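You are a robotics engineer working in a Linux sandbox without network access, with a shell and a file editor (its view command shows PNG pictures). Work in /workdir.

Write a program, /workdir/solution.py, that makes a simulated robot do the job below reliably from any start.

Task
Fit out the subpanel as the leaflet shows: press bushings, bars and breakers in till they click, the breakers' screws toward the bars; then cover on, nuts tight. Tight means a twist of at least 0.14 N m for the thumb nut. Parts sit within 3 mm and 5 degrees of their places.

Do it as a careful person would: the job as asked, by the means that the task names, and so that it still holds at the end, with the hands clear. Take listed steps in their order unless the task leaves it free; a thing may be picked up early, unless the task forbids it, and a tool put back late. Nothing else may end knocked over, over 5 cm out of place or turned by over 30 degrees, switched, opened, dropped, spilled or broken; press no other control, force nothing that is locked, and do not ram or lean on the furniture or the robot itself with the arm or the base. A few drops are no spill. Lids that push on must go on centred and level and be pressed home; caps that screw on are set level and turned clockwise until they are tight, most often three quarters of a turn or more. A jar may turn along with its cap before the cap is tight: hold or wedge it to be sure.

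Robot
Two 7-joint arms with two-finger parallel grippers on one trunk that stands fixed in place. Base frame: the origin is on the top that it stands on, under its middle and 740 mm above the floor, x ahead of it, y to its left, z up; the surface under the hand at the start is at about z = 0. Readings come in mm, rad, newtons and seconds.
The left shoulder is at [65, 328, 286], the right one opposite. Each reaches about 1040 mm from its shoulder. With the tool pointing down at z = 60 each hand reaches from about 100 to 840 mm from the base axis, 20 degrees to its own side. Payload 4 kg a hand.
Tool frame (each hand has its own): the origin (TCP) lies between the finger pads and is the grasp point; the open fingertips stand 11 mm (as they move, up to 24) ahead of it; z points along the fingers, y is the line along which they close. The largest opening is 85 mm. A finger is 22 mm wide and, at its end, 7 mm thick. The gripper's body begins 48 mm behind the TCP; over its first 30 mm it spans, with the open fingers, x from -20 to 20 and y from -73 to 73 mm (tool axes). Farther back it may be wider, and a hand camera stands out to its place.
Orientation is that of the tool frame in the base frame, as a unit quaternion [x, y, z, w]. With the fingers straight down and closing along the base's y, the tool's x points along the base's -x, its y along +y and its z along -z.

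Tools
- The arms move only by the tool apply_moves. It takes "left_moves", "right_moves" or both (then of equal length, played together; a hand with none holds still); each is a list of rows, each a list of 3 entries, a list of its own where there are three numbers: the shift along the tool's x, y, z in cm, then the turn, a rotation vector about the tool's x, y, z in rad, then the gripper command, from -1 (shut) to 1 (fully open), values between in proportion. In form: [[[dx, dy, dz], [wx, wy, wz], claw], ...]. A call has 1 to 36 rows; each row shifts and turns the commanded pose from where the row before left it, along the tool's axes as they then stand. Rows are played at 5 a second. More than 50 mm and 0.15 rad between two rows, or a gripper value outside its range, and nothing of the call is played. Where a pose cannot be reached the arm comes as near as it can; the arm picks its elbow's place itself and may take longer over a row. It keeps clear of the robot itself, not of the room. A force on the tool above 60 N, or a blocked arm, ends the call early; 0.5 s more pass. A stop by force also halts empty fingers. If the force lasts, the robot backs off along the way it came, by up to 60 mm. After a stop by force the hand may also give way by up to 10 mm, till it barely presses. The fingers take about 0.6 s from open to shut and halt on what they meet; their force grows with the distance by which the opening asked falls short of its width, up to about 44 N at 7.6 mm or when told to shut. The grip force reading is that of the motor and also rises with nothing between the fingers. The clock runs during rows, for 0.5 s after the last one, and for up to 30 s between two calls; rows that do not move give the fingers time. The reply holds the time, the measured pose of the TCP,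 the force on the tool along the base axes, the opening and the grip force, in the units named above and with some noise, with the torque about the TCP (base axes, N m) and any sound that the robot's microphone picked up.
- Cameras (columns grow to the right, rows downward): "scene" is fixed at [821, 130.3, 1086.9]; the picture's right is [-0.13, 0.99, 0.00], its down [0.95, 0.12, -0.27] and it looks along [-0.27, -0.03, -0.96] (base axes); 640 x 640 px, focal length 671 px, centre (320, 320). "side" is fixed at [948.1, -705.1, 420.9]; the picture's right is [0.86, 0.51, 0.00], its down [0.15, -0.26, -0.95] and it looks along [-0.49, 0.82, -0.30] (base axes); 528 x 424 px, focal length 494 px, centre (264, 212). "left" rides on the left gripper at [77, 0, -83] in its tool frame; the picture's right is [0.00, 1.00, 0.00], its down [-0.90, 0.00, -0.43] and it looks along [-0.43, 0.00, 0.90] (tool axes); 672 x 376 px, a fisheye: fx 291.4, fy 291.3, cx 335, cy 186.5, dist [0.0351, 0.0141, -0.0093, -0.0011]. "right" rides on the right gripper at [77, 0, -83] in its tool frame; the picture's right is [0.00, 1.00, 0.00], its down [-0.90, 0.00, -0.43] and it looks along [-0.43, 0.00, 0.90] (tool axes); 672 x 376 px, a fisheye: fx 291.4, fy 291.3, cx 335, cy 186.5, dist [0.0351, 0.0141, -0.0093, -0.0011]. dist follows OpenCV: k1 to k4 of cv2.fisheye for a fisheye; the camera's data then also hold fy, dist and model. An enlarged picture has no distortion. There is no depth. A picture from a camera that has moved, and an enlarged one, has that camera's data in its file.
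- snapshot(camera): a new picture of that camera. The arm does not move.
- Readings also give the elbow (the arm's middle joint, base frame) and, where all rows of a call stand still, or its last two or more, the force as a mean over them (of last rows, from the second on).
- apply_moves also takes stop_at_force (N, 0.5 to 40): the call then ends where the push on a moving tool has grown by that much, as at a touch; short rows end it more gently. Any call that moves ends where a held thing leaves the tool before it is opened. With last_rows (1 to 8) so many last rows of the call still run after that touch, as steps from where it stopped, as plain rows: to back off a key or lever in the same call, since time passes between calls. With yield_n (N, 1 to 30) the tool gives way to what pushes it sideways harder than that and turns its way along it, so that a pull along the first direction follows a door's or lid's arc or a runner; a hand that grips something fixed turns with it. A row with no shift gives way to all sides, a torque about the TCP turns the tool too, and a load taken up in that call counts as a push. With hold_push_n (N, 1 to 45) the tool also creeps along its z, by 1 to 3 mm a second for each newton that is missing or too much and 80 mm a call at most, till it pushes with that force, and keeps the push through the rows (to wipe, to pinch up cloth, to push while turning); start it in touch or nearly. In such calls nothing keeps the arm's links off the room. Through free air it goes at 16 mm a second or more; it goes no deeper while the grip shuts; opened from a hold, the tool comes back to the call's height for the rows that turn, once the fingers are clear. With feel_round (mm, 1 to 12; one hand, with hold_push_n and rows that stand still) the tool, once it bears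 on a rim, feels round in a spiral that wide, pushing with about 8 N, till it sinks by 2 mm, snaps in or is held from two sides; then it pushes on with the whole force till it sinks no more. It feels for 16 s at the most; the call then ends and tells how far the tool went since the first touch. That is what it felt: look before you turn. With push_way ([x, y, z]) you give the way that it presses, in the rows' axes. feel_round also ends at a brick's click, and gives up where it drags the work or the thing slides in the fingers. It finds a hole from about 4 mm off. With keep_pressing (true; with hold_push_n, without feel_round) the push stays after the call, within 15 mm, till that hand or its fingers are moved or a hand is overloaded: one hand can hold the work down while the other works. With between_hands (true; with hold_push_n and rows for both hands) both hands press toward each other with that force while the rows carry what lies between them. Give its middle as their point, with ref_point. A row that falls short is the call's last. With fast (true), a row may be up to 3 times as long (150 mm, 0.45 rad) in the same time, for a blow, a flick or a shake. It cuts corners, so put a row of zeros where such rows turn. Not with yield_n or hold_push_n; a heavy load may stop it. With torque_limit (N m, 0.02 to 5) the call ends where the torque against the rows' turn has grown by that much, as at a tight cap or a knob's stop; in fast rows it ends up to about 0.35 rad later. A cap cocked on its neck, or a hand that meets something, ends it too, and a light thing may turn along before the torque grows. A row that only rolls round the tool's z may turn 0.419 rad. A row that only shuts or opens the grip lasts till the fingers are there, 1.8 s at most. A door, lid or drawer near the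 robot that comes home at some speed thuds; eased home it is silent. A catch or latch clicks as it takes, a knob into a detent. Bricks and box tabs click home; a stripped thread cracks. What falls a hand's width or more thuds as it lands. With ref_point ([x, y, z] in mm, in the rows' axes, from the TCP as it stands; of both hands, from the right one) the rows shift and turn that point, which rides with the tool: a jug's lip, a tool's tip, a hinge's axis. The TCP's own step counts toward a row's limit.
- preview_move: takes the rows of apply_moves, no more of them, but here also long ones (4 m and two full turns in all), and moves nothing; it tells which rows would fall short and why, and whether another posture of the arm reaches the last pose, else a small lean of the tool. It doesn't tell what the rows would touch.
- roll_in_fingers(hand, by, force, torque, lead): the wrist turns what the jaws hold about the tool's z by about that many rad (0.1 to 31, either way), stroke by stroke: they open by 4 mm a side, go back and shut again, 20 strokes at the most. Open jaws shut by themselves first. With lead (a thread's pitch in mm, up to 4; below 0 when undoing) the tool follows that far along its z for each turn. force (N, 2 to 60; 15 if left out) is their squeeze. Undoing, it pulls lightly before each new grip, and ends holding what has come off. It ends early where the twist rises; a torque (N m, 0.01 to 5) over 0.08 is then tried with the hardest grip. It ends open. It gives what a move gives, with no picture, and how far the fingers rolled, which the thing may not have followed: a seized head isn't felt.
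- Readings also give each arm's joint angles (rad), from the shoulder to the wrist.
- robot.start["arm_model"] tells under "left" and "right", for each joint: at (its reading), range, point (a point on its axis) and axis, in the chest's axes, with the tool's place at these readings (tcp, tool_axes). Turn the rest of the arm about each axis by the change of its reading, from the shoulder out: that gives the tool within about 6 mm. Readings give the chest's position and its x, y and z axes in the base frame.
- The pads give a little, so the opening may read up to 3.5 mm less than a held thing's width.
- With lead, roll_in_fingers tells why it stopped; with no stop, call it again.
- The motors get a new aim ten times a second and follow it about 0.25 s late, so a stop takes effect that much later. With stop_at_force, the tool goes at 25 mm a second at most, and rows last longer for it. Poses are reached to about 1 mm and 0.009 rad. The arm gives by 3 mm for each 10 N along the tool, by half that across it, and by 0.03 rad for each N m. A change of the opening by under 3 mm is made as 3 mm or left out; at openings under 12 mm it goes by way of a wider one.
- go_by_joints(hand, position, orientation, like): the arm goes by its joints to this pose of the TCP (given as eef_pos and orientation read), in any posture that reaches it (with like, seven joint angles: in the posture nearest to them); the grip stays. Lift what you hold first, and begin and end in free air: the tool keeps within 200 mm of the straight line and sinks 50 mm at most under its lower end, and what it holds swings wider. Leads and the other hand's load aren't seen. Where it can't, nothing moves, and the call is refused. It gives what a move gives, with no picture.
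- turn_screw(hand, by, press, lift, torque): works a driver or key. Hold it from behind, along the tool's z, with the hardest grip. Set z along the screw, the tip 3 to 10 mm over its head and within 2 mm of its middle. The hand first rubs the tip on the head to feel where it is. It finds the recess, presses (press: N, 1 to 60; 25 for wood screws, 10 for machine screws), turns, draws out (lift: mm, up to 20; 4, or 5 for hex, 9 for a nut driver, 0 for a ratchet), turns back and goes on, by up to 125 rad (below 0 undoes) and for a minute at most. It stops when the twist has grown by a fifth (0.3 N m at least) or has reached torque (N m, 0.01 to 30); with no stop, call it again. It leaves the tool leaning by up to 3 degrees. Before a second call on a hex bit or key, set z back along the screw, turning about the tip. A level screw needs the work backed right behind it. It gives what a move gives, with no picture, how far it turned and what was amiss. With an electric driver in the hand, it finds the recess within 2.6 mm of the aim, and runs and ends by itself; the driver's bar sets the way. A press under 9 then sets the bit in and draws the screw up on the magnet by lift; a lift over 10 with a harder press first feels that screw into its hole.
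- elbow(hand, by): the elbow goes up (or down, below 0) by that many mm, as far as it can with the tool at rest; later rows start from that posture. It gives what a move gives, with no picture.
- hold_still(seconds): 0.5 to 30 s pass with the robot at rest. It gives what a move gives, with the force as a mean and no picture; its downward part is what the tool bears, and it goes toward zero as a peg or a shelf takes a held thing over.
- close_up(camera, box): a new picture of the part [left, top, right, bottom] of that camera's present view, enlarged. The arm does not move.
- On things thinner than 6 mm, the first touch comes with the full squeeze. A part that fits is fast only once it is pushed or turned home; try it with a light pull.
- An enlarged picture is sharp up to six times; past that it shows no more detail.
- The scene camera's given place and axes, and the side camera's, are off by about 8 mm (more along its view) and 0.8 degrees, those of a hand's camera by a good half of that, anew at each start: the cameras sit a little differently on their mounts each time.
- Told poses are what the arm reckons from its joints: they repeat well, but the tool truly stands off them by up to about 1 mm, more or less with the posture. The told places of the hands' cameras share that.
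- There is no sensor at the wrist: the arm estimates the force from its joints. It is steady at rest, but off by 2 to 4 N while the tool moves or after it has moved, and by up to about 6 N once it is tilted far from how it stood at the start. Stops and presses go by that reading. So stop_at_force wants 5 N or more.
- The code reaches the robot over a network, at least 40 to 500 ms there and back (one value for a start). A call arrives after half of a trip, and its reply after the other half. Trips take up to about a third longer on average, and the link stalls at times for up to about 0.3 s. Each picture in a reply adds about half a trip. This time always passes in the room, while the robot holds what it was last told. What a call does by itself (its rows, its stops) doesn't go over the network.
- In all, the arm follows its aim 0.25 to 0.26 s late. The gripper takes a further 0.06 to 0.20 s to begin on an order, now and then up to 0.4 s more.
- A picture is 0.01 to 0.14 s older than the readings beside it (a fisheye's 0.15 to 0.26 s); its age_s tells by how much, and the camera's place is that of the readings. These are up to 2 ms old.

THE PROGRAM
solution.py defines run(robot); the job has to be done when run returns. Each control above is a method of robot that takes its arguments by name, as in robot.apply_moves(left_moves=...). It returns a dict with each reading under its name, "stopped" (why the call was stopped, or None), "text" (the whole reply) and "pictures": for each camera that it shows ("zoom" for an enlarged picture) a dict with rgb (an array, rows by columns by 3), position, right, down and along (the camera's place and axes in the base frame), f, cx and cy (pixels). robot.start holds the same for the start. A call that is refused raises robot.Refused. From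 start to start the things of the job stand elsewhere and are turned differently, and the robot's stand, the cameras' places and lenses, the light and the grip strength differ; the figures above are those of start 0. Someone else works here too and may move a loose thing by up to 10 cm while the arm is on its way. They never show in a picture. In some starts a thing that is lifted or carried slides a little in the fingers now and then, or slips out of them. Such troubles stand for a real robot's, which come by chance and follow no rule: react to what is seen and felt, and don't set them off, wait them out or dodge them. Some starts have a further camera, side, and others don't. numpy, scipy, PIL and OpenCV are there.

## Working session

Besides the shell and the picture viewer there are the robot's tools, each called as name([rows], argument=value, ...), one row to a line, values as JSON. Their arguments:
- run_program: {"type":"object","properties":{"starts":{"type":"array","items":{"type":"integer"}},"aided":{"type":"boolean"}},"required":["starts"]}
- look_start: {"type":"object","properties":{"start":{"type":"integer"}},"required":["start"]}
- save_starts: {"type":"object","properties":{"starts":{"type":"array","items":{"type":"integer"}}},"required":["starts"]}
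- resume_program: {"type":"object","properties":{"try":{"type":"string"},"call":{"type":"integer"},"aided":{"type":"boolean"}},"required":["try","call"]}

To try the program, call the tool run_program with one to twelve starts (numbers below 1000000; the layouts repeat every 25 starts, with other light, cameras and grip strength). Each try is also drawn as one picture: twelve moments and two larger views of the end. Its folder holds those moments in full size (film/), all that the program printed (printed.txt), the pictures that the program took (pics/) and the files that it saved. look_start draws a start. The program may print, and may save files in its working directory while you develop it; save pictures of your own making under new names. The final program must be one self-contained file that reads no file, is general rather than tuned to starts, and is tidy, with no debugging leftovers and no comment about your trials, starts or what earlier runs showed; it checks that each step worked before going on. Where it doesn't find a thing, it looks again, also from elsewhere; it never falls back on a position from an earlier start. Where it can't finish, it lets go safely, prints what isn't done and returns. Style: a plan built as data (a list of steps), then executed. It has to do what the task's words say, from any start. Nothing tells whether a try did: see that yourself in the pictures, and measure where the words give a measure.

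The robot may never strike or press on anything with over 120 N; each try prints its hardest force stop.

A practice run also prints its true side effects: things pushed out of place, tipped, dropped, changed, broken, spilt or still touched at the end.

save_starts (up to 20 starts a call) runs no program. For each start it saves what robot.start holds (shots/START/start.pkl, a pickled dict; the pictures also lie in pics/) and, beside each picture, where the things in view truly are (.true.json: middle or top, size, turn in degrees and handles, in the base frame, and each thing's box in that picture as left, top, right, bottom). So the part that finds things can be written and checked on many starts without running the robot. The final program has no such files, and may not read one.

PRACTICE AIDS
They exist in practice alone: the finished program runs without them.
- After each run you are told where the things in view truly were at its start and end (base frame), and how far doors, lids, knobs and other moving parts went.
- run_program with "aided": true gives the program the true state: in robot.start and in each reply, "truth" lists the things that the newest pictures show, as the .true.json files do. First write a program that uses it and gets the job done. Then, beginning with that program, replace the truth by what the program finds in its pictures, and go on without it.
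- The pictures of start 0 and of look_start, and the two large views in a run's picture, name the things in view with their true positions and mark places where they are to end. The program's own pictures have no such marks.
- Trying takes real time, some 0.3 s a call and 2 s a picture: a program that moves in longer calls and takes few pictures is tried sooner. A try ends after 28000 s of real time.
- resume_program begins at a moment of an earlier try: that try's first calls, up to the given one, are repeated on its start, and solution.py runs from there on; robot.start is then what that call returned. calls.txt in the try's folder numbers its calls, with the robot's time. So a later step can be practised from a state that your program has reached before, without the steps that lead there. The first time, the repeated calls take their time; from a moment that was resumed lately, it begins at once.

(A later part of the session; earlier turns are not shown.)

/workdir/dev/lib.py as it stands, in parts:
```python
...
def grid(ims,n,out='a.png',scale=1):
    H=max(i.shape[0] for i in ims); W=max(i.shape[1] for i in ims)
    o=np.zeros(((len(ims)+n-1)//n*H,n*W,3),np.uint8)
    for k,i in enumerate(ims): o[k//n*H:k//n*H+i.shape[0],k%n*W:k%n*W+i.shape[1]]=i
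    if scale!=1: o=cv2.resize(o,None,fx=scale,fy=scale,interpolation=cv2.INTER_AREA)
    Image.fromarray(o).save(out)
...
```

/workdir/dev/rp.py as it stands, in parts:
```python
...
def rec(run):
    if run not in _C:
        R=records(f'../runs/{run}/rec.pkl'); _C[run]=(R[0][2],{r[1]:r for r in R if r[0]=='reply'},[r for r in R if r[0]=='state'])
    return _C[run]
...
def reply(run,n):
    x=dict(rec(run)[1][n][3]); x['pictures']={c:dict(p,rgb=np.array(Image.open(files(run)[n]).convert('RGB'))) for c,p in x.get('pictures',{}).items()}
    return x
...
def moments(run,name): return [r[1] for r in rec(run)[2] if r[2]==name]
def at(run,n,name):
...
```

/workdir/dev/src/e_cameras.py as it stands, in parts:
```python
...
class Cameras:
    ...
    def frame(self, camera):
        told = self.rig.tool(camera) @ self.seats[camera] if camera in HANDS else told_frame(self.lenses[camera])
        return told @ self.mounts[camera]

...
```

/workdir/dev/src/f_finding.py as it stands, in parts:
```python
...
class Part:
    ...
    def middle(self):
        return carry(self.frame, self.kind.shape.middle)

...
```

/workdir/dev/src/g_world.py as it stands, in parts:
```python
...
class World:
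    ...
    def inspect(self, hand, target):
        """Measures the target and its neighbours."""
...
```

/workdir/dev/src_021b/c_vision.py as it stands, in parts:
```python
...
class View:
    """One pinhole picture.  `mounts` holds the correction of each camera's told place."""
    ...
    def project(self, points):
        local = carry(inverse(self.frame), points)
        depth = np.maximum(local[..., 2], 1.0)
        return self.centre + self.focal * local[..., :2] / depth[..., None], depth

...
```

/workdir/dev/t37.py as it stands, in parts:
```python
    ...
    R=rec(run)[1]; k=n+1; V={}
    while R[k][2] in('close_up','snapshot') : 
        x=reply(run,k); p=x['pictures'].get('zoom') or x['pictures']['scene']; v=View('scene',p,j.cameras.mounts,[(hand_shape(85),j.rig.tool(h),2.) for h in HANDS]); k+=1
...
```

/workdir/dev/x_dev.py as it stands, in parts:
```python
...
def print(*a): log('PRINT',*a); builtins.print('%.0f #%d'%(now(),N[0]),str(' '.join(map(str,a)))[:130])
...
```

```bash
cd /workdir/dev; grep -v '^  #' ../runs/022_start15/log.txt | awk '/=== ground bar/{f=1} /=== 60 A/{f=0} f' | cut -c1-300
```

```text
=== ground bar at 586 s, #323, real 1164
@326 survey cpu0 missing []
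@332 hunt cpu0 
@332 retake cpu0 None
@332 next_pick cpu1 right w12 tilt0 cost4.3 ground [ 617. -141.   10.] up[ 0  0 10] yaw146 s0.82
@334 inspect cpu0 ground [ 617. -140.   10.] up[ 0  0 10] yaw146 s0.77 moved [ 0.2 -0.5  0. ] [-0.   0.  -0.2]
DROP ground bar ground [561. -44. 105.] up[ 0  0 10] yaw166 s0.00
@343 bring_home TROUBLE dropped on purpose
PRINT ground bar: dropped on purpose
=== ground bar at 628 s, #352, real 1230
@352 survey cpu5 missing ['ground bar']
@363 discover cpu20 lead ground [498. -71.  26.] up[ 0 -3 10] yaw-180 s0.38 -> ground [496. -74.  47.] up[-2 -4  9] yaw176 s0.48; ground [499. -77.  46.] up[2 4 9] yaw-4 s0.57; ground [437.   4.  54.] up[-7 -1  7] yaw74 s0.59*; ground [494. -71.  28.] up[-1  4 -9] yaw177 s0.29
@361 hunt cpu21 ground bar:0
@368 retake cpu0 None
@368 next_pick cpu0 right w12 tilt47 cost5.3 ground [437.   4.  54.] up[-7 -1  7] yaw74 s0.59
@371 inspect cpu3 ground [379.  66.  61.] up[-6  3 -7] yaw-104 s0.45 moved [42.6  3.2 77.1] [-7.5 92.  25.6]
@373 inspect cpu2 ground [340.  90.  33.] up[3 3 9] yaw175 s0.55 moved [-6.   4.9 67.5] [-90.1 -97.3  53.7]
PRINT ground bar: the ground bar lies otherwise than it seemed
=== ground bar at 693 s, #376, real 1372
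@376 survey cpu0 missing []
@383 hunt cpu0 
@383 retake cpu0 None
@383 next_pick cpu0 None
@385 discover cpu16 lead ground [340.  90.  33.] up[3 3 9] yaw175 s0.55 -> ground [342.  92.  33.] up[ 3  0 10] yaw-178 s0.40; ground [470.  82.  55.] up[10  3 -1] yaw73 s0.58*; ground [471.  81.  55.] up[-10  -3  -1] yaw-110 s0.57; ground [378.  22.  54.] up[-8  1  6] yaw-177 s0.55
@383 hunt cpu16 ground bar:0
@390 next_pick cpu3 left w14 tilt17 cost8.7 ground [470.  82.  55.] up[10  3 -1] yaw73 s0.58
@393 inspect cpu2 ground [464.  68.  54.] up[ 9  3 -3] yaw49 s0.57 moved [ -1.3   7.  -13.5] [  7.4 -10.9  -2.3]
PRINT ground bar: the left hand shut to 0.0 mm, not on the ground bar
=== ground bar at 748 s, #404, real 1478
@404 survey cpu3 missing ['ground bar']
@414 discover cpu19 lead ground [464.  68.  54.] up[ 9  3 -3] yaw49 s0.57 -> ground [433.  68.  54.] up[8 0 6] yaw-5 s0.51; ground [439.  67.  55.] up[9 4 1] yaw10 s0.53; ground [419.  52.  54.] up[-8  0  6] yaw171 s0.53; ground [448.  84.  55.] up[8 0 5] yaw-4 s0.54
@420 discover cpu0 lead ground [340.  90.  33.] up[3 3 9] yaw175 s0.55 -> ground [344.  89.  31.] up[3 2 9] yaw178 s0.57*
@413 hunt cpu19 ground bar:0
@421 retake cpu0 None
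@421 next_pick cpu0 None
@424 discover cpu21 lead ground [344.  89.  31.] up[3 2 9] yaw178 s0.57 -> ground [330.  78.  31.] up[2 3 9] yaw-178 s0.32; ground [397.  31.  54.] up[-9  4 -3] yaw-47 s0.50; ground [376. -11.  56.] up[9 3 3] yaw142 s0.59*; ground [376. -15.  55.] up[-9  3 -1] yaw-77 s0.54
@421 hunt cpu22 ground bar:0
@429 next_pick cpu3 right w14 tilt16 cost9.0 ground [376. -11.  56.] up[9 3 3] yaw142 s0.59
@432 inspect cpu3 ground [406.  14.  54.] up[-9  2 -2] yaw-40 s0.55 moved [-17.4   1.2  56.6] [ -4.8 174.4   0.9]
@435 inspect cpu3 ground [387.  26.  54.] up[ 9 -1 -4] yaw-13 s0.50 moved [-12.5 -20.3  22.4] [ 23.7 137.7  -3.8]
@437 inspect cpu3 ground [412.  38.  55.] up[10 -1 -1] yaw-44 s0.56 moved [ 8.7  9.  23.1] [-0.8 21.1 -1.4]
PRINT ground bar: the right hand shut to 0.0 mm, not on the ground bar
=== ground bar at 880 s, #451, real 1730
@451 survey cpu4 missing ['ground bar']
@462 discover cpu17 lead ground [344.  89.  31.] up[3 2 9] yaw178 s0.57 -> ground [379. 114.  32.] up[-2  4 -9] yaw174 s0.31; ground [387. -15.  56.] up[10  0  2] yaw-6 s0.56; ground [449.  81.  54.] up[ 9  1 -4] yaw-156 s0.58*; ground [458.  67.  54.] up[ 9 -3 -4] yaw-142 s0.54
@460 hunt cpu17 ground bar:0
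@467 retake cpu0 None
@467 next_pick cpu3 left w14 tilt10 cost8.4 ground [449.  81.  54.] up[ 9  1 -4] yaw-156 s0.58
@469 inspect cpu3 ground [436.  54.  54.] up[-10  -1  -3] yaw-167 s0.50 moved [17.  -4.6 45.6] [  16.7 -142.7   10.9]
PRINT ground bar: the left hand shut to 0.0 mm, not on the ground bar
=== ground bar at 951 s, #482, real 1850
@482 survey cpu5 missing ['ground bar']
@494 discover cpu20 lead ground [436.  54.  54.] up[-10  -1  -3] yaw-167 s0.50 -> ground [434.  68.  55.] up[-9  0  5] yaw172 s0.51; ground [415.  50.  55.] up[-8  0  5] yaw173 s0.54; ground [477.  76.  54.] up[-9 -2 -3] yaw-147 s0.53; ground [506. 101.  38.] up[-1 10  0] yaw90 s0.63*
@491 hunt cpu20 ground bar:0
@499 retake cpu0 None
@499 next_pick cpu9 right w21 tilt10 cost10.7 ground [506. 101.  38.] up[-1 10  0] yaw90 s0.63
@501 inspect cpu2 ground [479.  75.  52.] up[-8  6 -2] yaw107 s0.52 moved [ -1.1  15.8 -37.2] [ 10.3   7.5 -46.7]
@503 inspect cpu0 ground [468.  64.  52.] up[-7  6 -3] yaw110 s0.57 moved [  2.1  -0.6 -15.1] [5.3 2.6 2. ]
PRINT ground bar: the right hand shut to 0.0 mm, not on the ground bar
=== ground bar at 1038 s, #517, real 2011
@517 survey cpu5 missing ['ground bar']
@527 discover cpu18 lead ground [468.  64.  52.] up[-7  6 -3] yaw110 s0.57 -> ground [478.  87.  56.] up[ 9 -2  4] yaw33 s0.52; ground [443.  49.  54.] up[ 9  3 -3] yaw42 s0.58; ground [501. 105.  33.] up[ 0 10 -1] yaw90 s0.57*; ground [477.  84.  55.] up[ 9  3 -2] yaw62 s0.48
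@526 hunt cpu18 ground bar:0
@532 retake cpu0 None
@532 next_pick cpu1 right w21 tilt4 cost14.8 ground [501. 105.  33.] up[ 0 10 -1] yaw90 s0.57
@535 inspect cpu1 ground [508.  98.  33.] up[ 0 10 -1] yaw90 s0.62 moved [-10.5   0.   -0.1] [ 0.   0.2 -0. ]
PRINT ground bar: the right hand shut to 4.8 mm, not on the ground bar
=== ground bar at 1107 s, #546, real 2148
@546 survey cpu5 missing ['ground bar']
@556 discover cpu25 lead ground [508.  98.  33.] up[ 0 10 -1] yaw90 s0.62 -> ground [474.  83.  54.] up[-9 -4 -3] yaw-128 s0.54; ground [418.  65.  55.] up[ 9 -1  4] yaw16 s0.52; ground [540.  52.  33.] up[ 0 10 -1] yaw-90 s0.38; ground [439.  67.  54.] up[-8  3 -5] yaw-125 s0.54
@562 discover cpu0 lead ground [498. -71.  26.] up[ 0 -3 10] yaw-180 s0.38 -> ground [496. -61.  36.] up[ 3 -2  9] yaw-177 s0.58*
@555 hunt cpu25 ground bar:0
@563 retake cpu0 None
@563 next_pick cpu1 left w20 tilt0 cost2.2 nut [539. -55.  20.] up[ 0  0 10] yaw1 s0.66
@564 inspect cpu2 nut [539. -52.  24.] up[-2 -5  9] yaw-85 s0.53 moved [-0.4  2.9  5.1] [-14.   30.6 -80.6]
PRINT ground bar: the nut lies otherwise than it seemed
=== ground bar at 1164 s, #568, real 2258
@568 survey cpu1 missing []
@574 hunt cpu0 
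@574 retake cpu0 None
@574 next_pick cpu1 None
@577 discover cpu21 lead ground [496. -61.  36.] up[ 3 -2  9] yaw-177 s0.58 -> ground [506. -50.  25.] up[-1 10  2] yaw-1 s0.53; ground [557.   6.  28.] up[ 1  1 10] yaw179 s0.63*; ground [531. -25.  23.] up[ 0 10  2] yaw-0 s0.57; ground [517.  11.  43.] up[-5  1 -9] yaw0 s0.33
@574 hunt cpu21 ground bar:0
@582 next_pick cpu0 left w12 tilt12 cost8.5 ground [557.   6.  28.] up[ 1  1 10] yaw179 s0.63
@583 inspect cpu3 ground [558.   9.  31.] up[ 0  0 10] yaw-179 s0.33 moved [-3.3 -2.5  3.7] [-8.5  7.7  0.8]
PRINT ground bar: the left hand shut to 3.2 mm, not on the ground bar
=== ground bar at 1222 s, #594, real 2376
@594 survey cpu4 missing ['ground bar']
@604 discover cpu24 lead ground [496. -61.  36.] up[ 3 -2  9] yaw-177 s0.58 -> ground [483. -73.  27.] up[ 0  7 -7] yaw-1 s0.50; ground [421.  41.  56.] up[9 3 4] yaw-38 s0.53; ground [400.  23.  54.] up[-9  4 -3] yaw122 s0.55; ground [527.  81.  26.] up[  1   1 -10] yaw90 s0.51
@610 discover cpu1 lead ground [571. -49.  28.] up[-1 -2 10] yaw158 s0.41 -> ground [567. -44.  31.] up[ 2  2 10] yaw165 s0.59*
@603 hunt cpu25 ground bar:0
@611 retake cpu0 None
@611 next_pick cpu0 left w12 tilt12 cost9.9 ground [567. -44.  31.] up[ 2  2 10] yaw165 s0.59
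@612 inspect cpu0 ground [565. -43.  31.] up[ 2  1 10] yaw162 s0.74 moved [ 2.5 -3.1  0.3] [-6.1 -2.9 -2.5]
@614 inspect cpu0 ground [561. -46.  24.] up[ 0  0 10] yaw163 s0.63 moved [ 0.1 -2.  -7.2] [-6.5 14.4 -0.3]
@616 inspect cpu0 ground [560. -45.  24.] up[ 0  0 10] yaw162 s0.70 moved [-0.  -0.3 -0.1] [-0.   0.  -0.3]
@627 examine cpu1 s0.80 ground bar [2.2 1.5 4.1] [ -0.3 -20.5  -0.4]
@628 measure_panel cpu0 [ 1.  -1.   0.5] [-0.3  0.  -0.2]
@626 bring_home TROUBLE the ground bar sits badly in the left hand
PRINT ground bar: the ground bar sits badly in the left hand
@633 lower cpu0 -4.3
@634 let_go cpu0 off [ -81.2 -100.8   
=== ground bar at 1304 s, #637, real 2509
@637 survey cpu1 missing []
@643 hunt cpu0 
@643 retake cpu0 None
@643 next_pick cpu1 left w12 tilt0 cost4.3 ground [ 527. -118.   23.] up[ 0  0 10] yaw135 s0.55
@647 inspect cpu0 ground [ 533. -116.   24.] up[ 0  0 10] yaw135 s0.82 moved [-5.5 -2.3  1.3] [ 0.  -0.2 -0.7]
@658 examine cpu1 s0.82 ground bar [ 0.4 -0.3  1.3] [-0.1 -1.4 -0.4]
@659 measure_panel cpu0 [3.1 0.4 0.1] [-0.4  0.2 -0.2]
@663 lower cpu0 3.3
@666 let_go cpu0 off [ 0.2 -0.3 
```

```bash
cd /workdir/dev; cat t38.py lib.py; export OMP_NUM_THREADS=1; time python t38.py 022_start15 363 385 414 494 556 577
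```

```text
from rp import *
run=sys.argv[1]; ims=[]
for n in map(int,sys.argv[2:]):
    j=at(run,n,'discover'); found=j.world.discover(*j.args); vs=j.views; close=[v for k,v in enumerate(vs) if k!=bool(j.args[1].score)]
    for v,p in zip(close,found): ims.append(cv2.resize(draw(v,[(p.kind.shape,p.frame,'%d %.2f'%(n,p.score))]),(330,330)))
grid(ims[:12],4)
import glob,pickle,json,sys,time,os
from PIL import Image
for _f in sorted(glob.glob('/workdir/dev/src/*.py')): exec(compile(open(_f).read(),_f,'exec'))
np.set_printoptions(precision=2,suppress=True,linewidth=170)
def start(i): return pickle.load(open(f'/workdir/shots/{i}/start.pkl','rb'))
def truth(i):
    th={}
    for f in sorted(glob.glob(f'/workdir/shots/{i}/pics/*.true.json')):
        for t in json.load(open(f))['things']:
            th.setdefault((t['name'],tuple(t['centre'])),dict(t,cams=[]))['cams'].append(f.split('_')[-1].split('.')[0])
    return list(th.values())
def true_panel(i):
    c=[t for t in truth(i) if 'cover' in t['name']][0]
    for yaw in (c['yaw']-90,c['yaw']+90):
        if 0<yaw%360<180: return pose(c['centre'],turn(Z*yaw*DEG))@pose([252,20,-22])
def draw(v,items,up=1,gam=.7,others=()):
    im=(255*(cv2.resize(v.rgb,None,fx=up,fy=up,interpolation=cv2.INTER_CUBIC)/255.)**gam).astype(np.uint8)
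    for it in items:
        shape,frame=it[:2]
        i=visible_edges(v,shape,frame,others); uv=v.project(carry(frame,shape.points[i]))[0]
        for u in (uv+.5)*up-.5: cv2.circle(im,tuple(np.round(u*16).astype(int)),12,(255,0,255),-1,cv2.LINE_AA,4)
        if len(it)>2 and len(uv): cv2.putText(im,it[2],(int(uv[:,0].min()*up),int(uv[:,1].min()*up-3)),0,.45,(0,0,0),3); cv2.putText(im,it[2],(int(uv[:,0].min()*up),int(uv[:,1].min()*up-3)),0,.45,(255,255,0),1)
    return im
def grid(ims,n,out='a.png',scale=1):
    H=max(i.shape[0] for i in ims); W=max(i.shape[1] for i in ims)
    o=np.zeros(((len(ims)+n-1)//n*H,n*W,3),np.uint8)
    for k,i in enumerate(ims): o[k//n*H:k//n*H+i.shape[0],k%n*W:k%n*W+i.shape[1]]=i
    if scale!=1: o=cv2.resize(o,None,fx=scale,fy=scale,interpolation=cv2.INTER_AREA)
    Image.fromarray(o).save(out)
def records(f):
    out=[]
    with open(f,'rb') as h:
        while True:
            try: d=pickle.load(h)
            except EOFError: break
            out+=d if isinstance(d,list) else [d]
    return out
def view_of(d,mounts):
    p=dict(d['pic'])
    if 'jpg' in p: p['rgb']=cv2.imdecode(p['jpg'],1)
    return View(d['cam'],p,mounts,[(hand_shape(round(w),h!=d['cam']),d[h],2.) for h,w in zip(HANDS,d['w'])])
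real	2m28.015s
user	2m27.112s
sys	0m0.474s
```

View /workdir/dev/a.png

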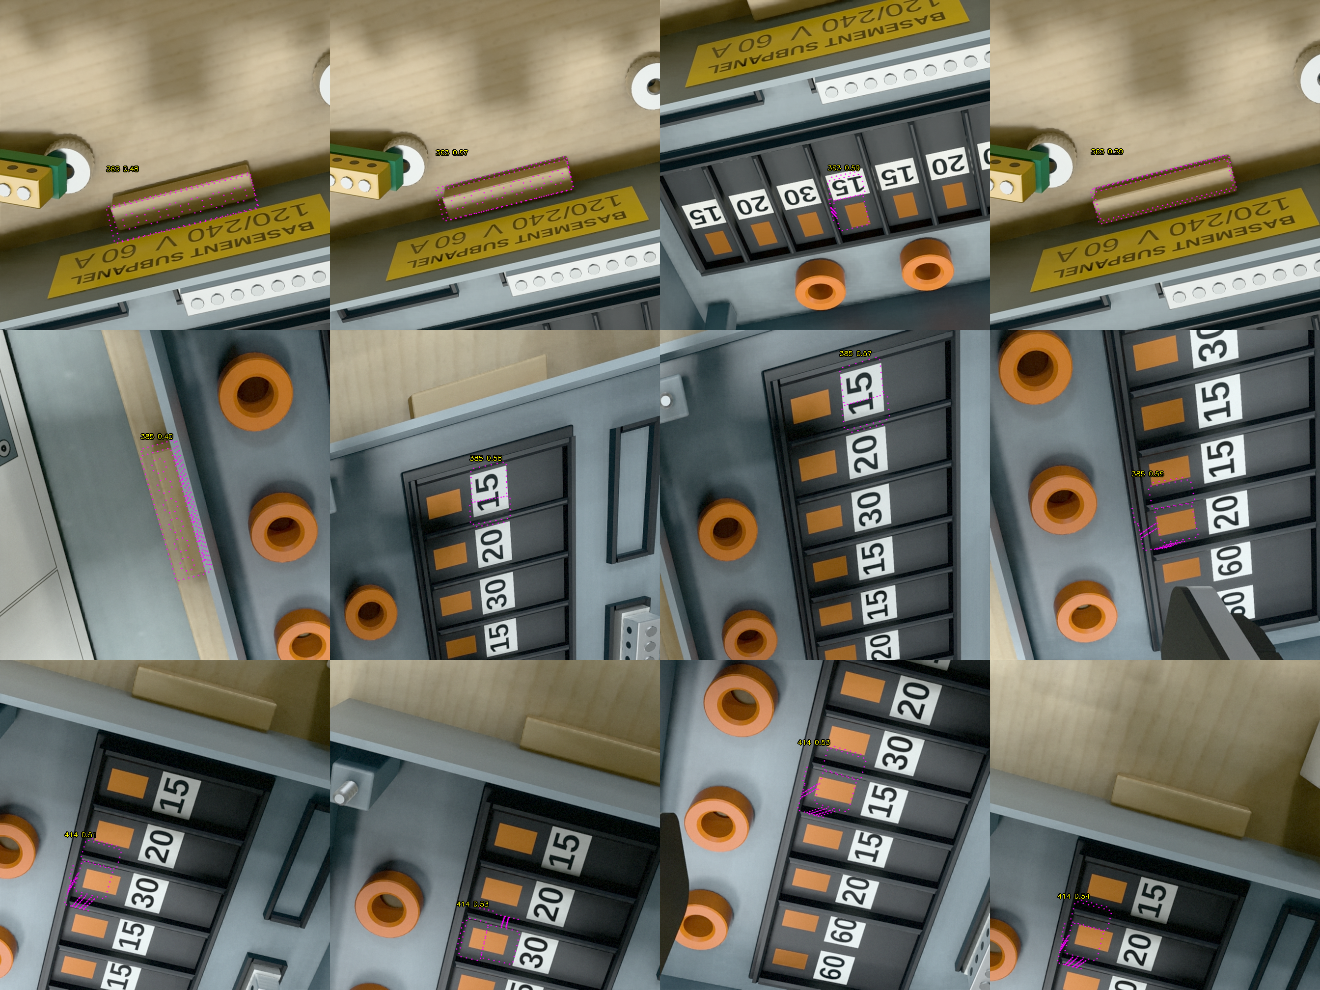

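```bash
cd /workdir/dev; ls -la a.png; python - <<'E'
from rp import *
R=rec('022_start15')[1]
x=R[364][3]
print(x.keys())
for t in x['truth']: print(t)
E
```

```text
-rw-r--r-- 1 agent agent 1920943 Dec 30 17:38 a.png
dict_keys(['stopped', 'text', '4.18 times; it has an f, cx and cy of its own', 'truth', 'pictures'])
{'name': 'subpanel cover', 'centre': [250.0, -182.0, 36.0], 'size': [250.0, 200.0, 20.0], 'yaw': 135.0, 'tilt': 0, 'foot_top_z': [26.0, 46.0]}
{'name': 'cable bushing', 'centre': [313.0, 6.0, 24.0], 'size': [28.0, 28.0, 16.0], 'yaw': -156.0, 'tilt': 0, 'foot_top_z': [16.0, 32.0]}
{'name': 'cable bushing', 'centre': [355.0, 48.0, 24.0], 'size': [28.0, 28.0, 16.0], 'yaw': 66.0, 'tilt': 0, 'foot_top_z': [16.0, 32.0]}
{'name': 'cable bushing', 'centre': [397.0, 91.0, 24.0], 'size': [28.0, 28.0, 16.0], 'yaw': 64.0, 'tilt': 0, 'foot_top_z': [16.0, 32.0]}
{'name': 'neutral terminal bar', 'centre': [441.0, -59.0, 32.0], 'size': [84.0, 14.0, 21.0], 'yaw': 45.0, 'tilt': 0, 'foot_top_z': [21.0, 42.0]}
{'name': 'ground terminal bar', 'centre': [563.0, -42.0, 31.0], 'size': [56.0, 14.0, 21.0], 'yaw': -153.0, 'tilt': 15, 'foot_top_z': [14.0, 48.0]}
{'name': 'double breaker', 'centre': [597.0, 258.0, 47.0], 'size': [50.0, 72.0, 65.0], 'yaw': 45.0, 'tilt': 0, 'foot_top_z': [14.0, 79.0]}
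{'name': 'grey single breaker', 'centre': [496.0, 300.0, 20.0], 'size': [25.0, 72.0, 65.0], 'yaw': 135.0, 'tilt': 97, 'foot_top_z': [-3.0, 44.0]}
{'name': 'black single breaker', 'centre': [649.0, 183.0, 26.0], 'size': [25.0, 72.0, 65.0], 'yaw': -22.0, 'tilt': 90, 'foot_top_z': [14.0, 39.0]}
{'name': 'black single breaker', 'centre': [534.0, 202.0, 26.0], 'size': [25.0, 72.0, 65.0], 'yaw': 136.0, 'tilt': 90, 'foot_top_z': [14.0, 39.0]}
{'name': 'white single breaker', 'centre': [590.0, 74.0, 47.0], 'size': [25.0, 72.0, 65.0], 'yaw': 45.0, 'tilt': 0, 'foot_top_z': [14.0, 79.0]}
{'name': 'grey single breaker', 'centre': [710.0, 294.0, 12.0], 'size': [25.0, 72.0, 65.0], 'yaw': 112.0, 'tilt': 90, 'foot_top_z': [0.0, 25.0]}
{'name': 'black single breaker', 'centre': [629.0, 113.0, 47.0], 'size': [25.0, 72.0, 65.0], 'yaw': 45.0, 'tilt': 0, 'foot_top_z': [14.0, 79.0]}
{'name': 'thumb nut', 'centre': [461.0, -140.0, 20.0], 'size': [21.0, 20.0, 11.0], 'yaw': 143.0, 'tilt': 0, 'foot_top_z': [14.0, 25.0]}
{'name': 'thumb nut', 'centre': [538.0, -54.0, 20.0], 'size': [21.0, 20.0, 11.0], 'yaw': 35.0, 'tilt': 0, 'foot_top_z': [14.0, 25.0]}
{'name': 'subpanel board', 'centre': [449.0, -25.0, 13.0], 'size': [720.0, 340.0, 26.0], 'yaw': 45.0, 'tilt': 0, 'foot_top_z': [0.0, 26.0]}
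```

```bash
cd /workdir/dev; export OMP_NUM_THREADS=1; python - <<'E'
from rp import *
for run in ('022_start14','022_start15','022_start2','022_start20'):
    R=rec(run)[1]; last=None; print(run)
    for n in sorted(R):
        t=[(tuple(int(v) for v in t['centre']),t['tilt']) for t in R[n][3].get('truth',[]) if 'nut' in t['name']]
        if len(t)==2 and (last is None or any(np.abs(np.subtract(a[0],b[0])).max()>3 or abs(a[1]-b[1])>5 for a,b in zip(t,last))):
            print('  ',n,t); last=t
E
grep -v '^  #' ../runs/022_start14/log.txt | awk '/=== thumb nut 2/{f=1} f' | cut -c1-220 | head -90
```

```text
022_start14
   1 [((570, 227, 20), 0), ((583, 357, 20), 0)]
   800 [((570, 227, 20), 0), ((582, 357, 106), 0)]
   801 [((570, 227, 20), 0), ((352, 260, 147), 0)]
   805 [((570, 227, 20), 0), ((380, 333, 20), 180)]
   828 [((570, 228, 105), 0), ((380, 333, 20), 180)]
   829 [((354, 258, 148), 0), ((380, 333, 20), 180)]
   834 [((354, 260, 96), 1), ((380, 333, 20), 180)]
   836 [((354, 259, 82), 0), ((380, 333, 20), 180)]
   839 [((353, 259, 78), 0), ((380, 333, 20), 180)]
   856 [((353, 259, 77), 0), ((379, 332, 105), 180)]
   857 [((353, 259, 77), 0), ((426, 287, 167), 179)]
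   858 [((353, 259, 77), 0), ((270, 474, 12), 87)]
   859 [((353, 259, 77), 0), ((203, 503, 10), 90)]
   963 [((353, 259, 77), 0), ((204, 504, 110), 90)]
   964 [((353, 259, 77), 0), ((562, 402, 95), 90)]
   966 [((353, 259, 77), 0), ((563, 401, 49), 90)]
   967 [((353, 259, 77), 0), ((563, 402, 24), 90)]
   982 [((353, 259, 77), 0), ((568, 401, 24), 91)]
   983 [((353, 259, 77), 0), ((568, 401, 111), 91)]
   984 [((353, 259, 77), 0), ((564, 401, 91), 174)]
   985 [((353, 259, 77), 0), ((564, 401, 46), 174)]
   986 [((353, 259, 77), 0), ((564, 401, 21), 174)]
   987 [((353, 259, 77), 0), ((564, 401, 20), 180)]
   999 [((353, 259, 77), 0), ((564, 401, 104), 180)]
   1000 [((353, 259, 77), 0), ((520, 47, 146), 180)]
   1005 [((353, 259, 77), 0), ((518, 44, 96), 180)]
   1007 [((353, 259, 77), 0), ((517, 43, 77), 180)]
022_start15
   1 [((461, -140, 20), 0), ((538, -54, 20), 0)]
   1174 [((461, -139, 106), 0), ((538, -55, 20), 0)]
   1175 [((470, -3, 167), 0), ((538, -55, 20), 0)]
   1176 [((469, 7, 77), 180), ((538, -55, 20), 0)]
   1232 [((469, 7, 77), 180), ((538, -55, 106), 1)]
   1233 [((469, 7, 77), 180), ((434, 145, 148), 1)]
   1238 [((469, 7, 77), 180), ((435, 144, 95), 1)]
   1240 [((469, 7, 77), 180), ((434, 145, 82), 0)]
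   1243 [((469, 8, 77), 180), ((434, 145, 78), 0)]
022_start2
   1 [((549, -45, 20), 0), ((598, -18, 20), 0)]
   1222 [((549, -45, 20), 0), ((596, -18, 106), 2)]
   1223 [((549, -45, 20), 0), ((466, 179, 148), 2)]
   1228 [((549, -45, 20), 0), ((467, 180, 97), 2)]
   1230 [((549, -45, 20), 0), ((468, 180, 82), 0)]
   1233 [((549, -45, 20), 0), ((468, 180, 78), 0)]
   1253 [((549, -46, 106), 0), ((468, 180, 77), 0)]
   1254 [((489, -68, 128), 1), ((468, 180, 77), 0)]
   1255 [((499, -81, 20), 0), ((468, 180, 77), 0)]
   1278 [((497, -83, 106), 0), ((468, 180, 77), 0)]
   1279 [((429, -93, 149), 0), ((468, 180, 77), 0)]
   1284 [((431, -90, 97), 0), ((468, 180, 77), 0)]
   1286 [((431, -88, 82), 0), ((468, 180, 77), 0)]
   1289 [((431, -89, 78), 0), ((468, 180, 77), 0)]
022_start20
   1 [((610, 25, 20), 0), ((571, 69, 20), 0)]
   842 [((610, 25, 106), 0), ((571, 69, 20), 0)]
   843 [((354, 60, 147), 0), ((571, 69, 20), 0)]
   848 [((353, 57, 95), 0), ((571, 69, 20), 0)]
   850 [((353, 57, 82), 0), ((571, 69, 20), 0)]
   853 [((353, 57, 78), 0), ((571, 69, 20), 0)]
   871 [((353, 57, 77), 0), ((570, 68, 105), 0)]
   872 [((353, 57, 77), 0), ((515, -160, 147), 1)]
   877 [((353, 57, 77), 0), ((517, -159, 97), 1)]
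   879 [((353, 57, 77), 0), ((517, -159, 82), 0)]
   882 [((353, 57, 77), 0), ((517, -159, 78), 0)]
=== thumb nut 2 at 1419 s, #844, real 2914
@845 survey cpu0 missing []
@847 hunt cpu0 
@847 retake cpu0 None
@847 next_pick cpu1 left w20 tilt0 cost3.5 nut [379. 332.  19.] up[ 0  0 10] yaw-0 s0.79
@848 inspect cpu0 nut [379. 331.  19.] up[ 0  0 10] yaw-3 s0.74 moved [-0.7 -0.3 -0. ] [-0.  -0.  -2.7]
DROP nut nut [425. 286. 166.] up[ 0  0 10] yaw148 s0.00
@856 bring_home TROUBLE dropped on purpose
PRINT thumb nut 2: dropped on purpose
=== thumb nut 2 at 1449 s, #863, real 2951
@863 survey cpu1 missing ['nut']
@873 discover cpu8 lead nut [425. 285.  20.] up[ 0  0 10] yaw148 s0.55 -> nut [415. 284.  25.] up[-1 10 -2] yaw87 s0.49; nut [416. 284.  25.] up[ 0 10 -2] yaw86 s0.48; nut [432. 305.  75.] up[8 5 4] yaw-59 s0.43; nut [41
@872 hunt cpu9 nut:0
@878 retake cpu0 None
@878 next_pick cpu1 None
@879 discover cpu9 lead nut [415. 284.  25.] up[-1 10 -2] yaw87 s0.49 -> nut [416. 284.  25.] up[-1 10 -2] yaw88 s0.49; nut [264. 233.  11.] up[-1  8  6] yaw178 s0.56*; nut [458. 307.  83.] up[-8 -4  4] yaw130 s0.44; nut
@878 hunt cpu9 nut:0
@884 next_pick cpu1 None
PRINT thumb nut 2: no nut can be taken
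=== thumb nut 2 at 1481 s, #885, real 3014
@885 survey cpu0 missing []
@887 hunt cpu0 
@887 retake cpu0 None
@887 next_pick cpu1 None
@890 discover cpu6 lead nut [264. 233.  11.] up[-1  8  6] yaw178 s0.56 -> nut [255. 239.  11.] up[ 7  7 -2] yaw-113 s0.53; nut [116. 277.  11.] up[ 9 -5  2] yaw-120 s0.61*; nut [142. 270.  11.] up[-9 -3  2] yaw-77 s0.56;
@887 hunt cpu6 nut:0
@895 next_pick cpu1 None
PRINT thumb nut 2: no nut can be taken
=== thumb nut 2 at 1506 s, #897, real 3050
@897 survey cpu1 missing ['nut']
      gone nut [116. 277.  11.] up[ 9 -5  2] yaw-120 s0.61
@909 discover cpu8 lead nut [116. 277.  11.] up[ 9 -5  2] yaw-120 s0.61 -> nut [107. 323.  11.] up[-6  3  7] yaw110 s0.47; nut [108. 328.  11.] up[-4  6  7] yaw153 s0.55; nut [ 91. 233.  11.] up[ 6 -3  8] yaw-56 s0.44; n
@915 discover cpu7 lead nut [264. 233.  11.] up[-1  8  6] yaw178 s0.56 -> nut [270. 233.  11.] up[-3  7  6] yaw160 s0.52; nut [285. 129.  11.] up[ 5 -5  7] yaw-34 s0.55*; nut [284. 171.  11.] up[ 6 -4  7] yaw-44 s0.44; n
@907 hunt cpu15 nut:0
@920 retake cpu0 None
@920 next_pick cpu2 right w20 tilt13 cost31.4 nut [285. 129.  11.] up[ 5 -5  7] yaw-34 s0.55
@926 inspect cpu1 nut [256. 109.  11.] up[-9  4 -1] yaw-169 s0.51 moved [-24.7  -2.1  22.9] [-55.2  39.4 149.5]
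PRINT thumb nut 2: the nut lies otherwise than it seemed
=== thumb nut 2 at 1562 s, #931, real 3147
@931 survey cpu0 missing []
@933 hunt cpu0 
@933 retake cpu0 None
@933 next_pick cpu1 None
@933 hints cpu30 nut [201. 502.  10.] up[10 -1  0] yaw-112 s0.64; nut [ 172. -207.   11.] up[10 -1 -2] yaw-18 s0.60; nut [ 118. -227.   11.] up[10 -2 -2] yaw-23 s0.53
@952 discover cpu0 lead nut [201. 502.  10.] up[10 -1  0] yaw-112 s0.64 -> nut [202. 502.  10.] up[10 -1  0] yaw-114 s0.78*
@933 hunt cpu30 nut:0
@953 next_pick cpu6 left w20 tilt17 cost28.8 nut [202. 502.  10.] up[10 -1  0] yaw-114 s0.78
@954 inspect cpu0 nut [202. 502.  10.] up[10 -1  0] yaw-114 s0.79 moved [ 0.   0.3 -0.6] [-0.1  0.   0. ]
@966 lower cpu0 -2.1
@967 let_go cpu0 off [348.3 -48.2 -
@970 survey cpu0 missing []
@972 hunt cpu0 
@972 retake cpu0 None
@972 next_pick cpu5 left w20 tilt45 cost23.1 nut [564. 399.  25.] up[10  0  0] yaw-125 s0.55
@975 inspect cpu1 nut [568. 402.  24.] up[ 9 -4  0] yaw-90 s0.74 moved [-0.8  4.1  2.9] [-1.  -0.6 25.9]
@985 lower cpu0 -1.0
@986 let_go cpu0 off [355.6 -48.4 -
@989 survey cpu0 missing []
@991 hunt cpu0 
@991 retake cpu0 None
@991 next_pick cpu1 left w20 tilt0 cost2.6 nut [564. 401.  22.] up[ 0  0 10] yaw120 s0.55
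@992 inspect cpu0 nut [563. 400.  19.] up[ 0  0 10] yaw115 s0.83 moved [ 1.6 -0.  -2.1] [-0.1  0.  -4.8]
@1000 examine cpu0 s0.80 nut [ 0.2 -0.2 -0.9] [ 0.   0.5 -0. ]
@1001 measure_stud cpu0 [ 0.1  0.8 -0.8] [-0.1 -0.1  0.1]
@1006 lower cpu0 0.2
@1016 in_place cpu0 True [-2.4 -2.2  0.6] [ 0.4 -0.3 -0.2]
PRINT thumb nut 2: the nut is not tight on the cover
=== thumb nut 2 at 1991 s, #1020, real 4237
@1020 survey cpu0 missing []
@1022 hunt cpu0 
@1025 in_place cpu0 True [-1.2 -1.  -0.3] [ 0.8 -0.8  0.1]
@1022 retake cpu0 RETAKEN
@1040 in_place cpu0 True [-0.2 -2.  -0.1] [-0.6  0.6  0. ]
PRINT thumb nut 2: the nut is not tight on the cover
=== thumb nut 2 at 2330 s, #1042, real 4964
@1042 survey cpu0 missing []
@1044 hunt cpu0 
@1047 in_place cpu0 True [ 0.2  1.1 -0.1] [-0.8  0.1  0.1]
@1044 retake cpu0 RETAKEN
@1061 in_place cpu0 True [-0.7  1.  -0.4] [-0.5 -0.9  0. ]
PRINT thumb nut 2: the nut is not tight on the cover
=== thumb nut 2 at 2585 s, #1063, real 5474
@1063 survey cpu0 missing []
@1065 hunt cpu0 
@1066 in_place cpu0 True [-2.   0.1 -0.3] [-0.9 -0.4  0. ]
@1065 retake cpu0 RETAKEN
@1081 in_place cpu0 True [ 0.2 -0.9  0.1] [-0.5  0.4 -0.1]
PRINT thumb nut 2: the nut is not tight on the cover
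=== thumb nut 2 at 2933 s, #1083, real 6146
@1083 survey cpu0 missing []
```

```bash
cd /workdir/dev; export OMP_NUM_THREADS=1; cat > t39.py <<'E'
from rp import *
ims=[]
for run,ns in (('022_start14',(848,992,954,975)),('022_start20',None),('022_start2',None)):
    if ns is None: ns=moments(run,'inspect')[-2:]
    for n in ns:
        j=at(run,n,'inspect'); h,p=j.args; j.world.inspect(h,p); v=j.views[0]
        u=v.project(p.middle[None])[0][0].astype(int); r=int(v.focal*18/np.linalg.norm(v.frame[:3,3]-p.middle))
        im=cv2.resize(v.rgb[u[1]-r:u[1]+r,u[0]-r:u[0]+r],(320,320),interpolation=cv2.INTER_CUBIC).copy(); cv2.putText(im,'%s %d r%d'%(run[4:],n,r),(4,16),0,.5,(255,0,255),1); ims.append(im)
grid(ims,4)
E
python t39.py
```

```text
(no output)
```

View /workdir/dev/a.png

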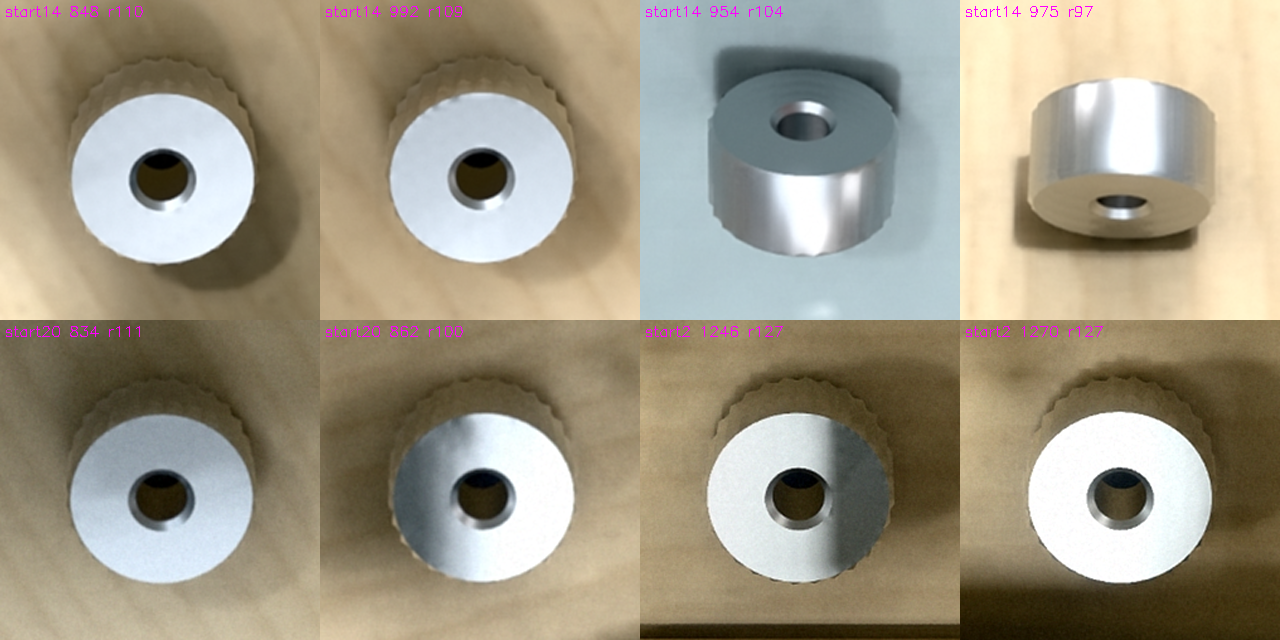

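```bash
cd /workdir/dev; grep -E '^  #(100[0-9]|101[0-6]) ' ../runs/022_start14/log.txt | cut -c1-250; echo; grep -E '^  #(83[3-9]|84[0-4]) ' ../runs/022_start14/log.txt | cut -c1-250; for d in ../runs/021_* ../runs/022_*; do awk '/=== thumb nut/{f=1} f&&/lower cpu/{printf "%s ",$4}' $d/log.txt; done; echo
```

```text
  #1000 1696 l apply n9  [518.9  44.8 169.6] F [-0.4  0.9 -1.9] w 20.8 
  #1004 1698 l apply n1  [516.6  42.5 170.2] F [-0.5  0.7 -1.6] w 20.8 
  #1005 1701 l apply n11 {'stop_at_force': 10} [516.5  41.8 119.7] F [0.1 1.2 0.7] w 20.8 
  #1006 1702 l apply n1  [516.5  41.8 119.6] F [0.  1.2 0.6] w 20.8 
  #1007 1705 l apply n10 {'stop_at_force': 7} [515.9  41.4 101. ] F [-0.3 -0.3  1. ] w 20.8 stopped in row 10 (left hand): the force on the tool changed by as much as was asked; the commanded pose now lies on the row's line, as far along as the tool 
  #1008 1706 l apply n4 {'hold_push_n': 5} [515.9  41.4 101. ] F [-2.9 -0.5  4.6] w 20.8 
  #1009 1769 l roll_ n0 {'by': 24} [516.5  44.  101.1] F [-0.6  0.7 -1. ] w 30.8 fingers rolled: 17.628 | strokes: 6
  #1010 1839 l roll_ n0 {'by': 24} [518.5  43.8 102.6] F [-0.6 -1.4  0.1] w 30.8 fingers rolled: 15.708 | strokes: 6
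  #1011 1909 l roll_ n0 {'by': 24} [518.5  42.6 103.2] F [-1.   0.6 -1.3] w 30.8 fingers rolled: 15.708 | strokes: 6
  #1012 1971 l roll_ n0 {'by': 24} [518.4  44.  104.4] F [-0.6 -1.1 -2.3] w 31.2 fingers rolled: 12.566 | strokes: 5
  #1013 1973 l roll_ n0 {'by': 24} [520.7  43.6 110.5] F [-1.2  0.1 -0.5] w 0.0 fingers rolled: 0.0 | strokes: 0 | stopped: the grip shut on nothing
  #1014 1975 l roll_ n0 {'by': 24} [520.7  43.6 110.5] F [-1.4  0.1 -0.4] w 0.0 fingers rolled: 0.0 | strokes: 0 | stopped: the jaws are shut, and hold nothing
  #1015 1976 l apply n1  [520.6  43.6 110.4] F [-1.3  0.2 -0.3] w 30.8 
  #1016 1977 l apply n3  [520.6  43.  180.9] F [ 0.3  0.5 -1.8] w 30.8 

  #833 1226 l apply n1  [353.3 260.  170.7] F [ 2.5  0.6 -0.7] w 20.8 
  #834 1229 l apply n11 {'stop_at_force': 10} [353.6 259.8 119.5] F [0.2 0.7 0.4] w 20.8 
  #835 1230 l apply n1  [353.6 259.8 119.7] F [0.2 0.6 0.4] w 20.8 
  #836 1232 l apply n10 {'stop_at_force': 7} [353.2 258.7 105. ] F [ 1.3  0.4 -0.5] w 20.8 stopped in row 8 (left hand): the force on the tool changed by as much as was asked; the commanded pose now lies on the row's line, as far along as the tool go
  #837 1233 l apply n4 {'hold_push_n': 5} [353.2 258.7 105. ] F [ 0.  -1.6  4.6] w 20.8 
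  #838 1297 l roll_ n0 {'by': 24} [353.7 259.  103.6] F [ 1.2  1.3 -0.9] w 31.6 fingers rolled: 17.279 | strokes: 6
  #839 1366 l roll_ n0 {'by': 24} [353.3 258.6 101.5] F [0.6 0.5 1.3] w 31.6 fingers rolled: 15.533 | strokes: 6
  #840 1404 l roll_ n0 {'by': 24} [353.4 258.8 101. ] F [ 0.2  1.4 -1.4] w 31.6 fingers rolled: 5.166 | strokes: 4 | stopped: the twist at the wrist rose to the torque asked for
  #841 1417 l roll_ n0 {'by': 24} [353.7 258.8 100.6] F [-0.7  1.  -0.3] w 31.2 fingers rolled: 0.506 | strokes: 2 | stopped: the twist at the wrist rose to the torque asked for
  #842 1418 l apply n1  [353.7 258.8 100.7] F [-0.8  1.  -0.2] w 31.2 
  #843 1419 l apply n3  [353.4 258.9 170.6] F [ 0.6  1.7 -0.3] w 31.2 
4.8 5.0 5.5 4.5 5.0 4.2 5.4 5.6 5.2 4.8 3.1 10.7 10.3 10.6 10.1 10.0 10.3 10.0 10.3 9.8 10.3 10.3 10.2 10.4 10.1 10.1 10.2 9.7 9.7 9.9 10.1 10.0 9.8 9.8 9.6 9.6 9.7 10.2 10.1 10.1 9.9 10.3 10.1 10.0 9.9 10.0 9.6 10.3 10.5 10.4 10.3 10.4 10.5 10.1 10.1 10.1 10.6 10.3 10.4 10.7 10.5 10.4 10.5 10.3 10.0 11.0 4.0 3.6 4.5 -2.1 -1.0 0.2 5.4 3.5 3.9 4.5 3.6 
```

```bash
cd /workdir/dev; export OMP_NUM_THREADS=1; cat > t40.py <<'E'
from rp import *
def overview(run,n):
    R=rec(run)[1]; k=min(m for m in R if m>n and R[m][2]=='snapshot'); return View('scene',reply(run,k)['pictures']['scene'],{'scene':np.eye(4)})
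ims=[]
for run,a,b in (('022_start15',326,352),('022_start14',845,863),('022_start15',1160,1183)):
    ms=moments(run,'survey'); a=min(ms,key=lambda m:abs(m-a)); b=min(ms,key=lambda m:abs(m-b)); print(a,b)
    A,B=overview(run,a),overview(run,b); d=np.linalg.norm(A.tones-B.tones,axis=2); print(np.percentile(d,[50,90,99]), np.median(A.tones-B.tones,(0,1)))
    ims+=[B.rgb,np.repeat(np.clip(d*600,0,255).astype(np.uint8)[...,None],3,2)]
grid(ims[::2]+ims[1::2],3,scale=.8)
E
python t40.py
```

```text
326 352
[0.  0.  0.1] [0. 0. 0.]
845 863
[0.  0.  0.1] [ 0. -0. -0.]
1160 1181
[0. 0. 0.] [ 0. -0. -0.]
```

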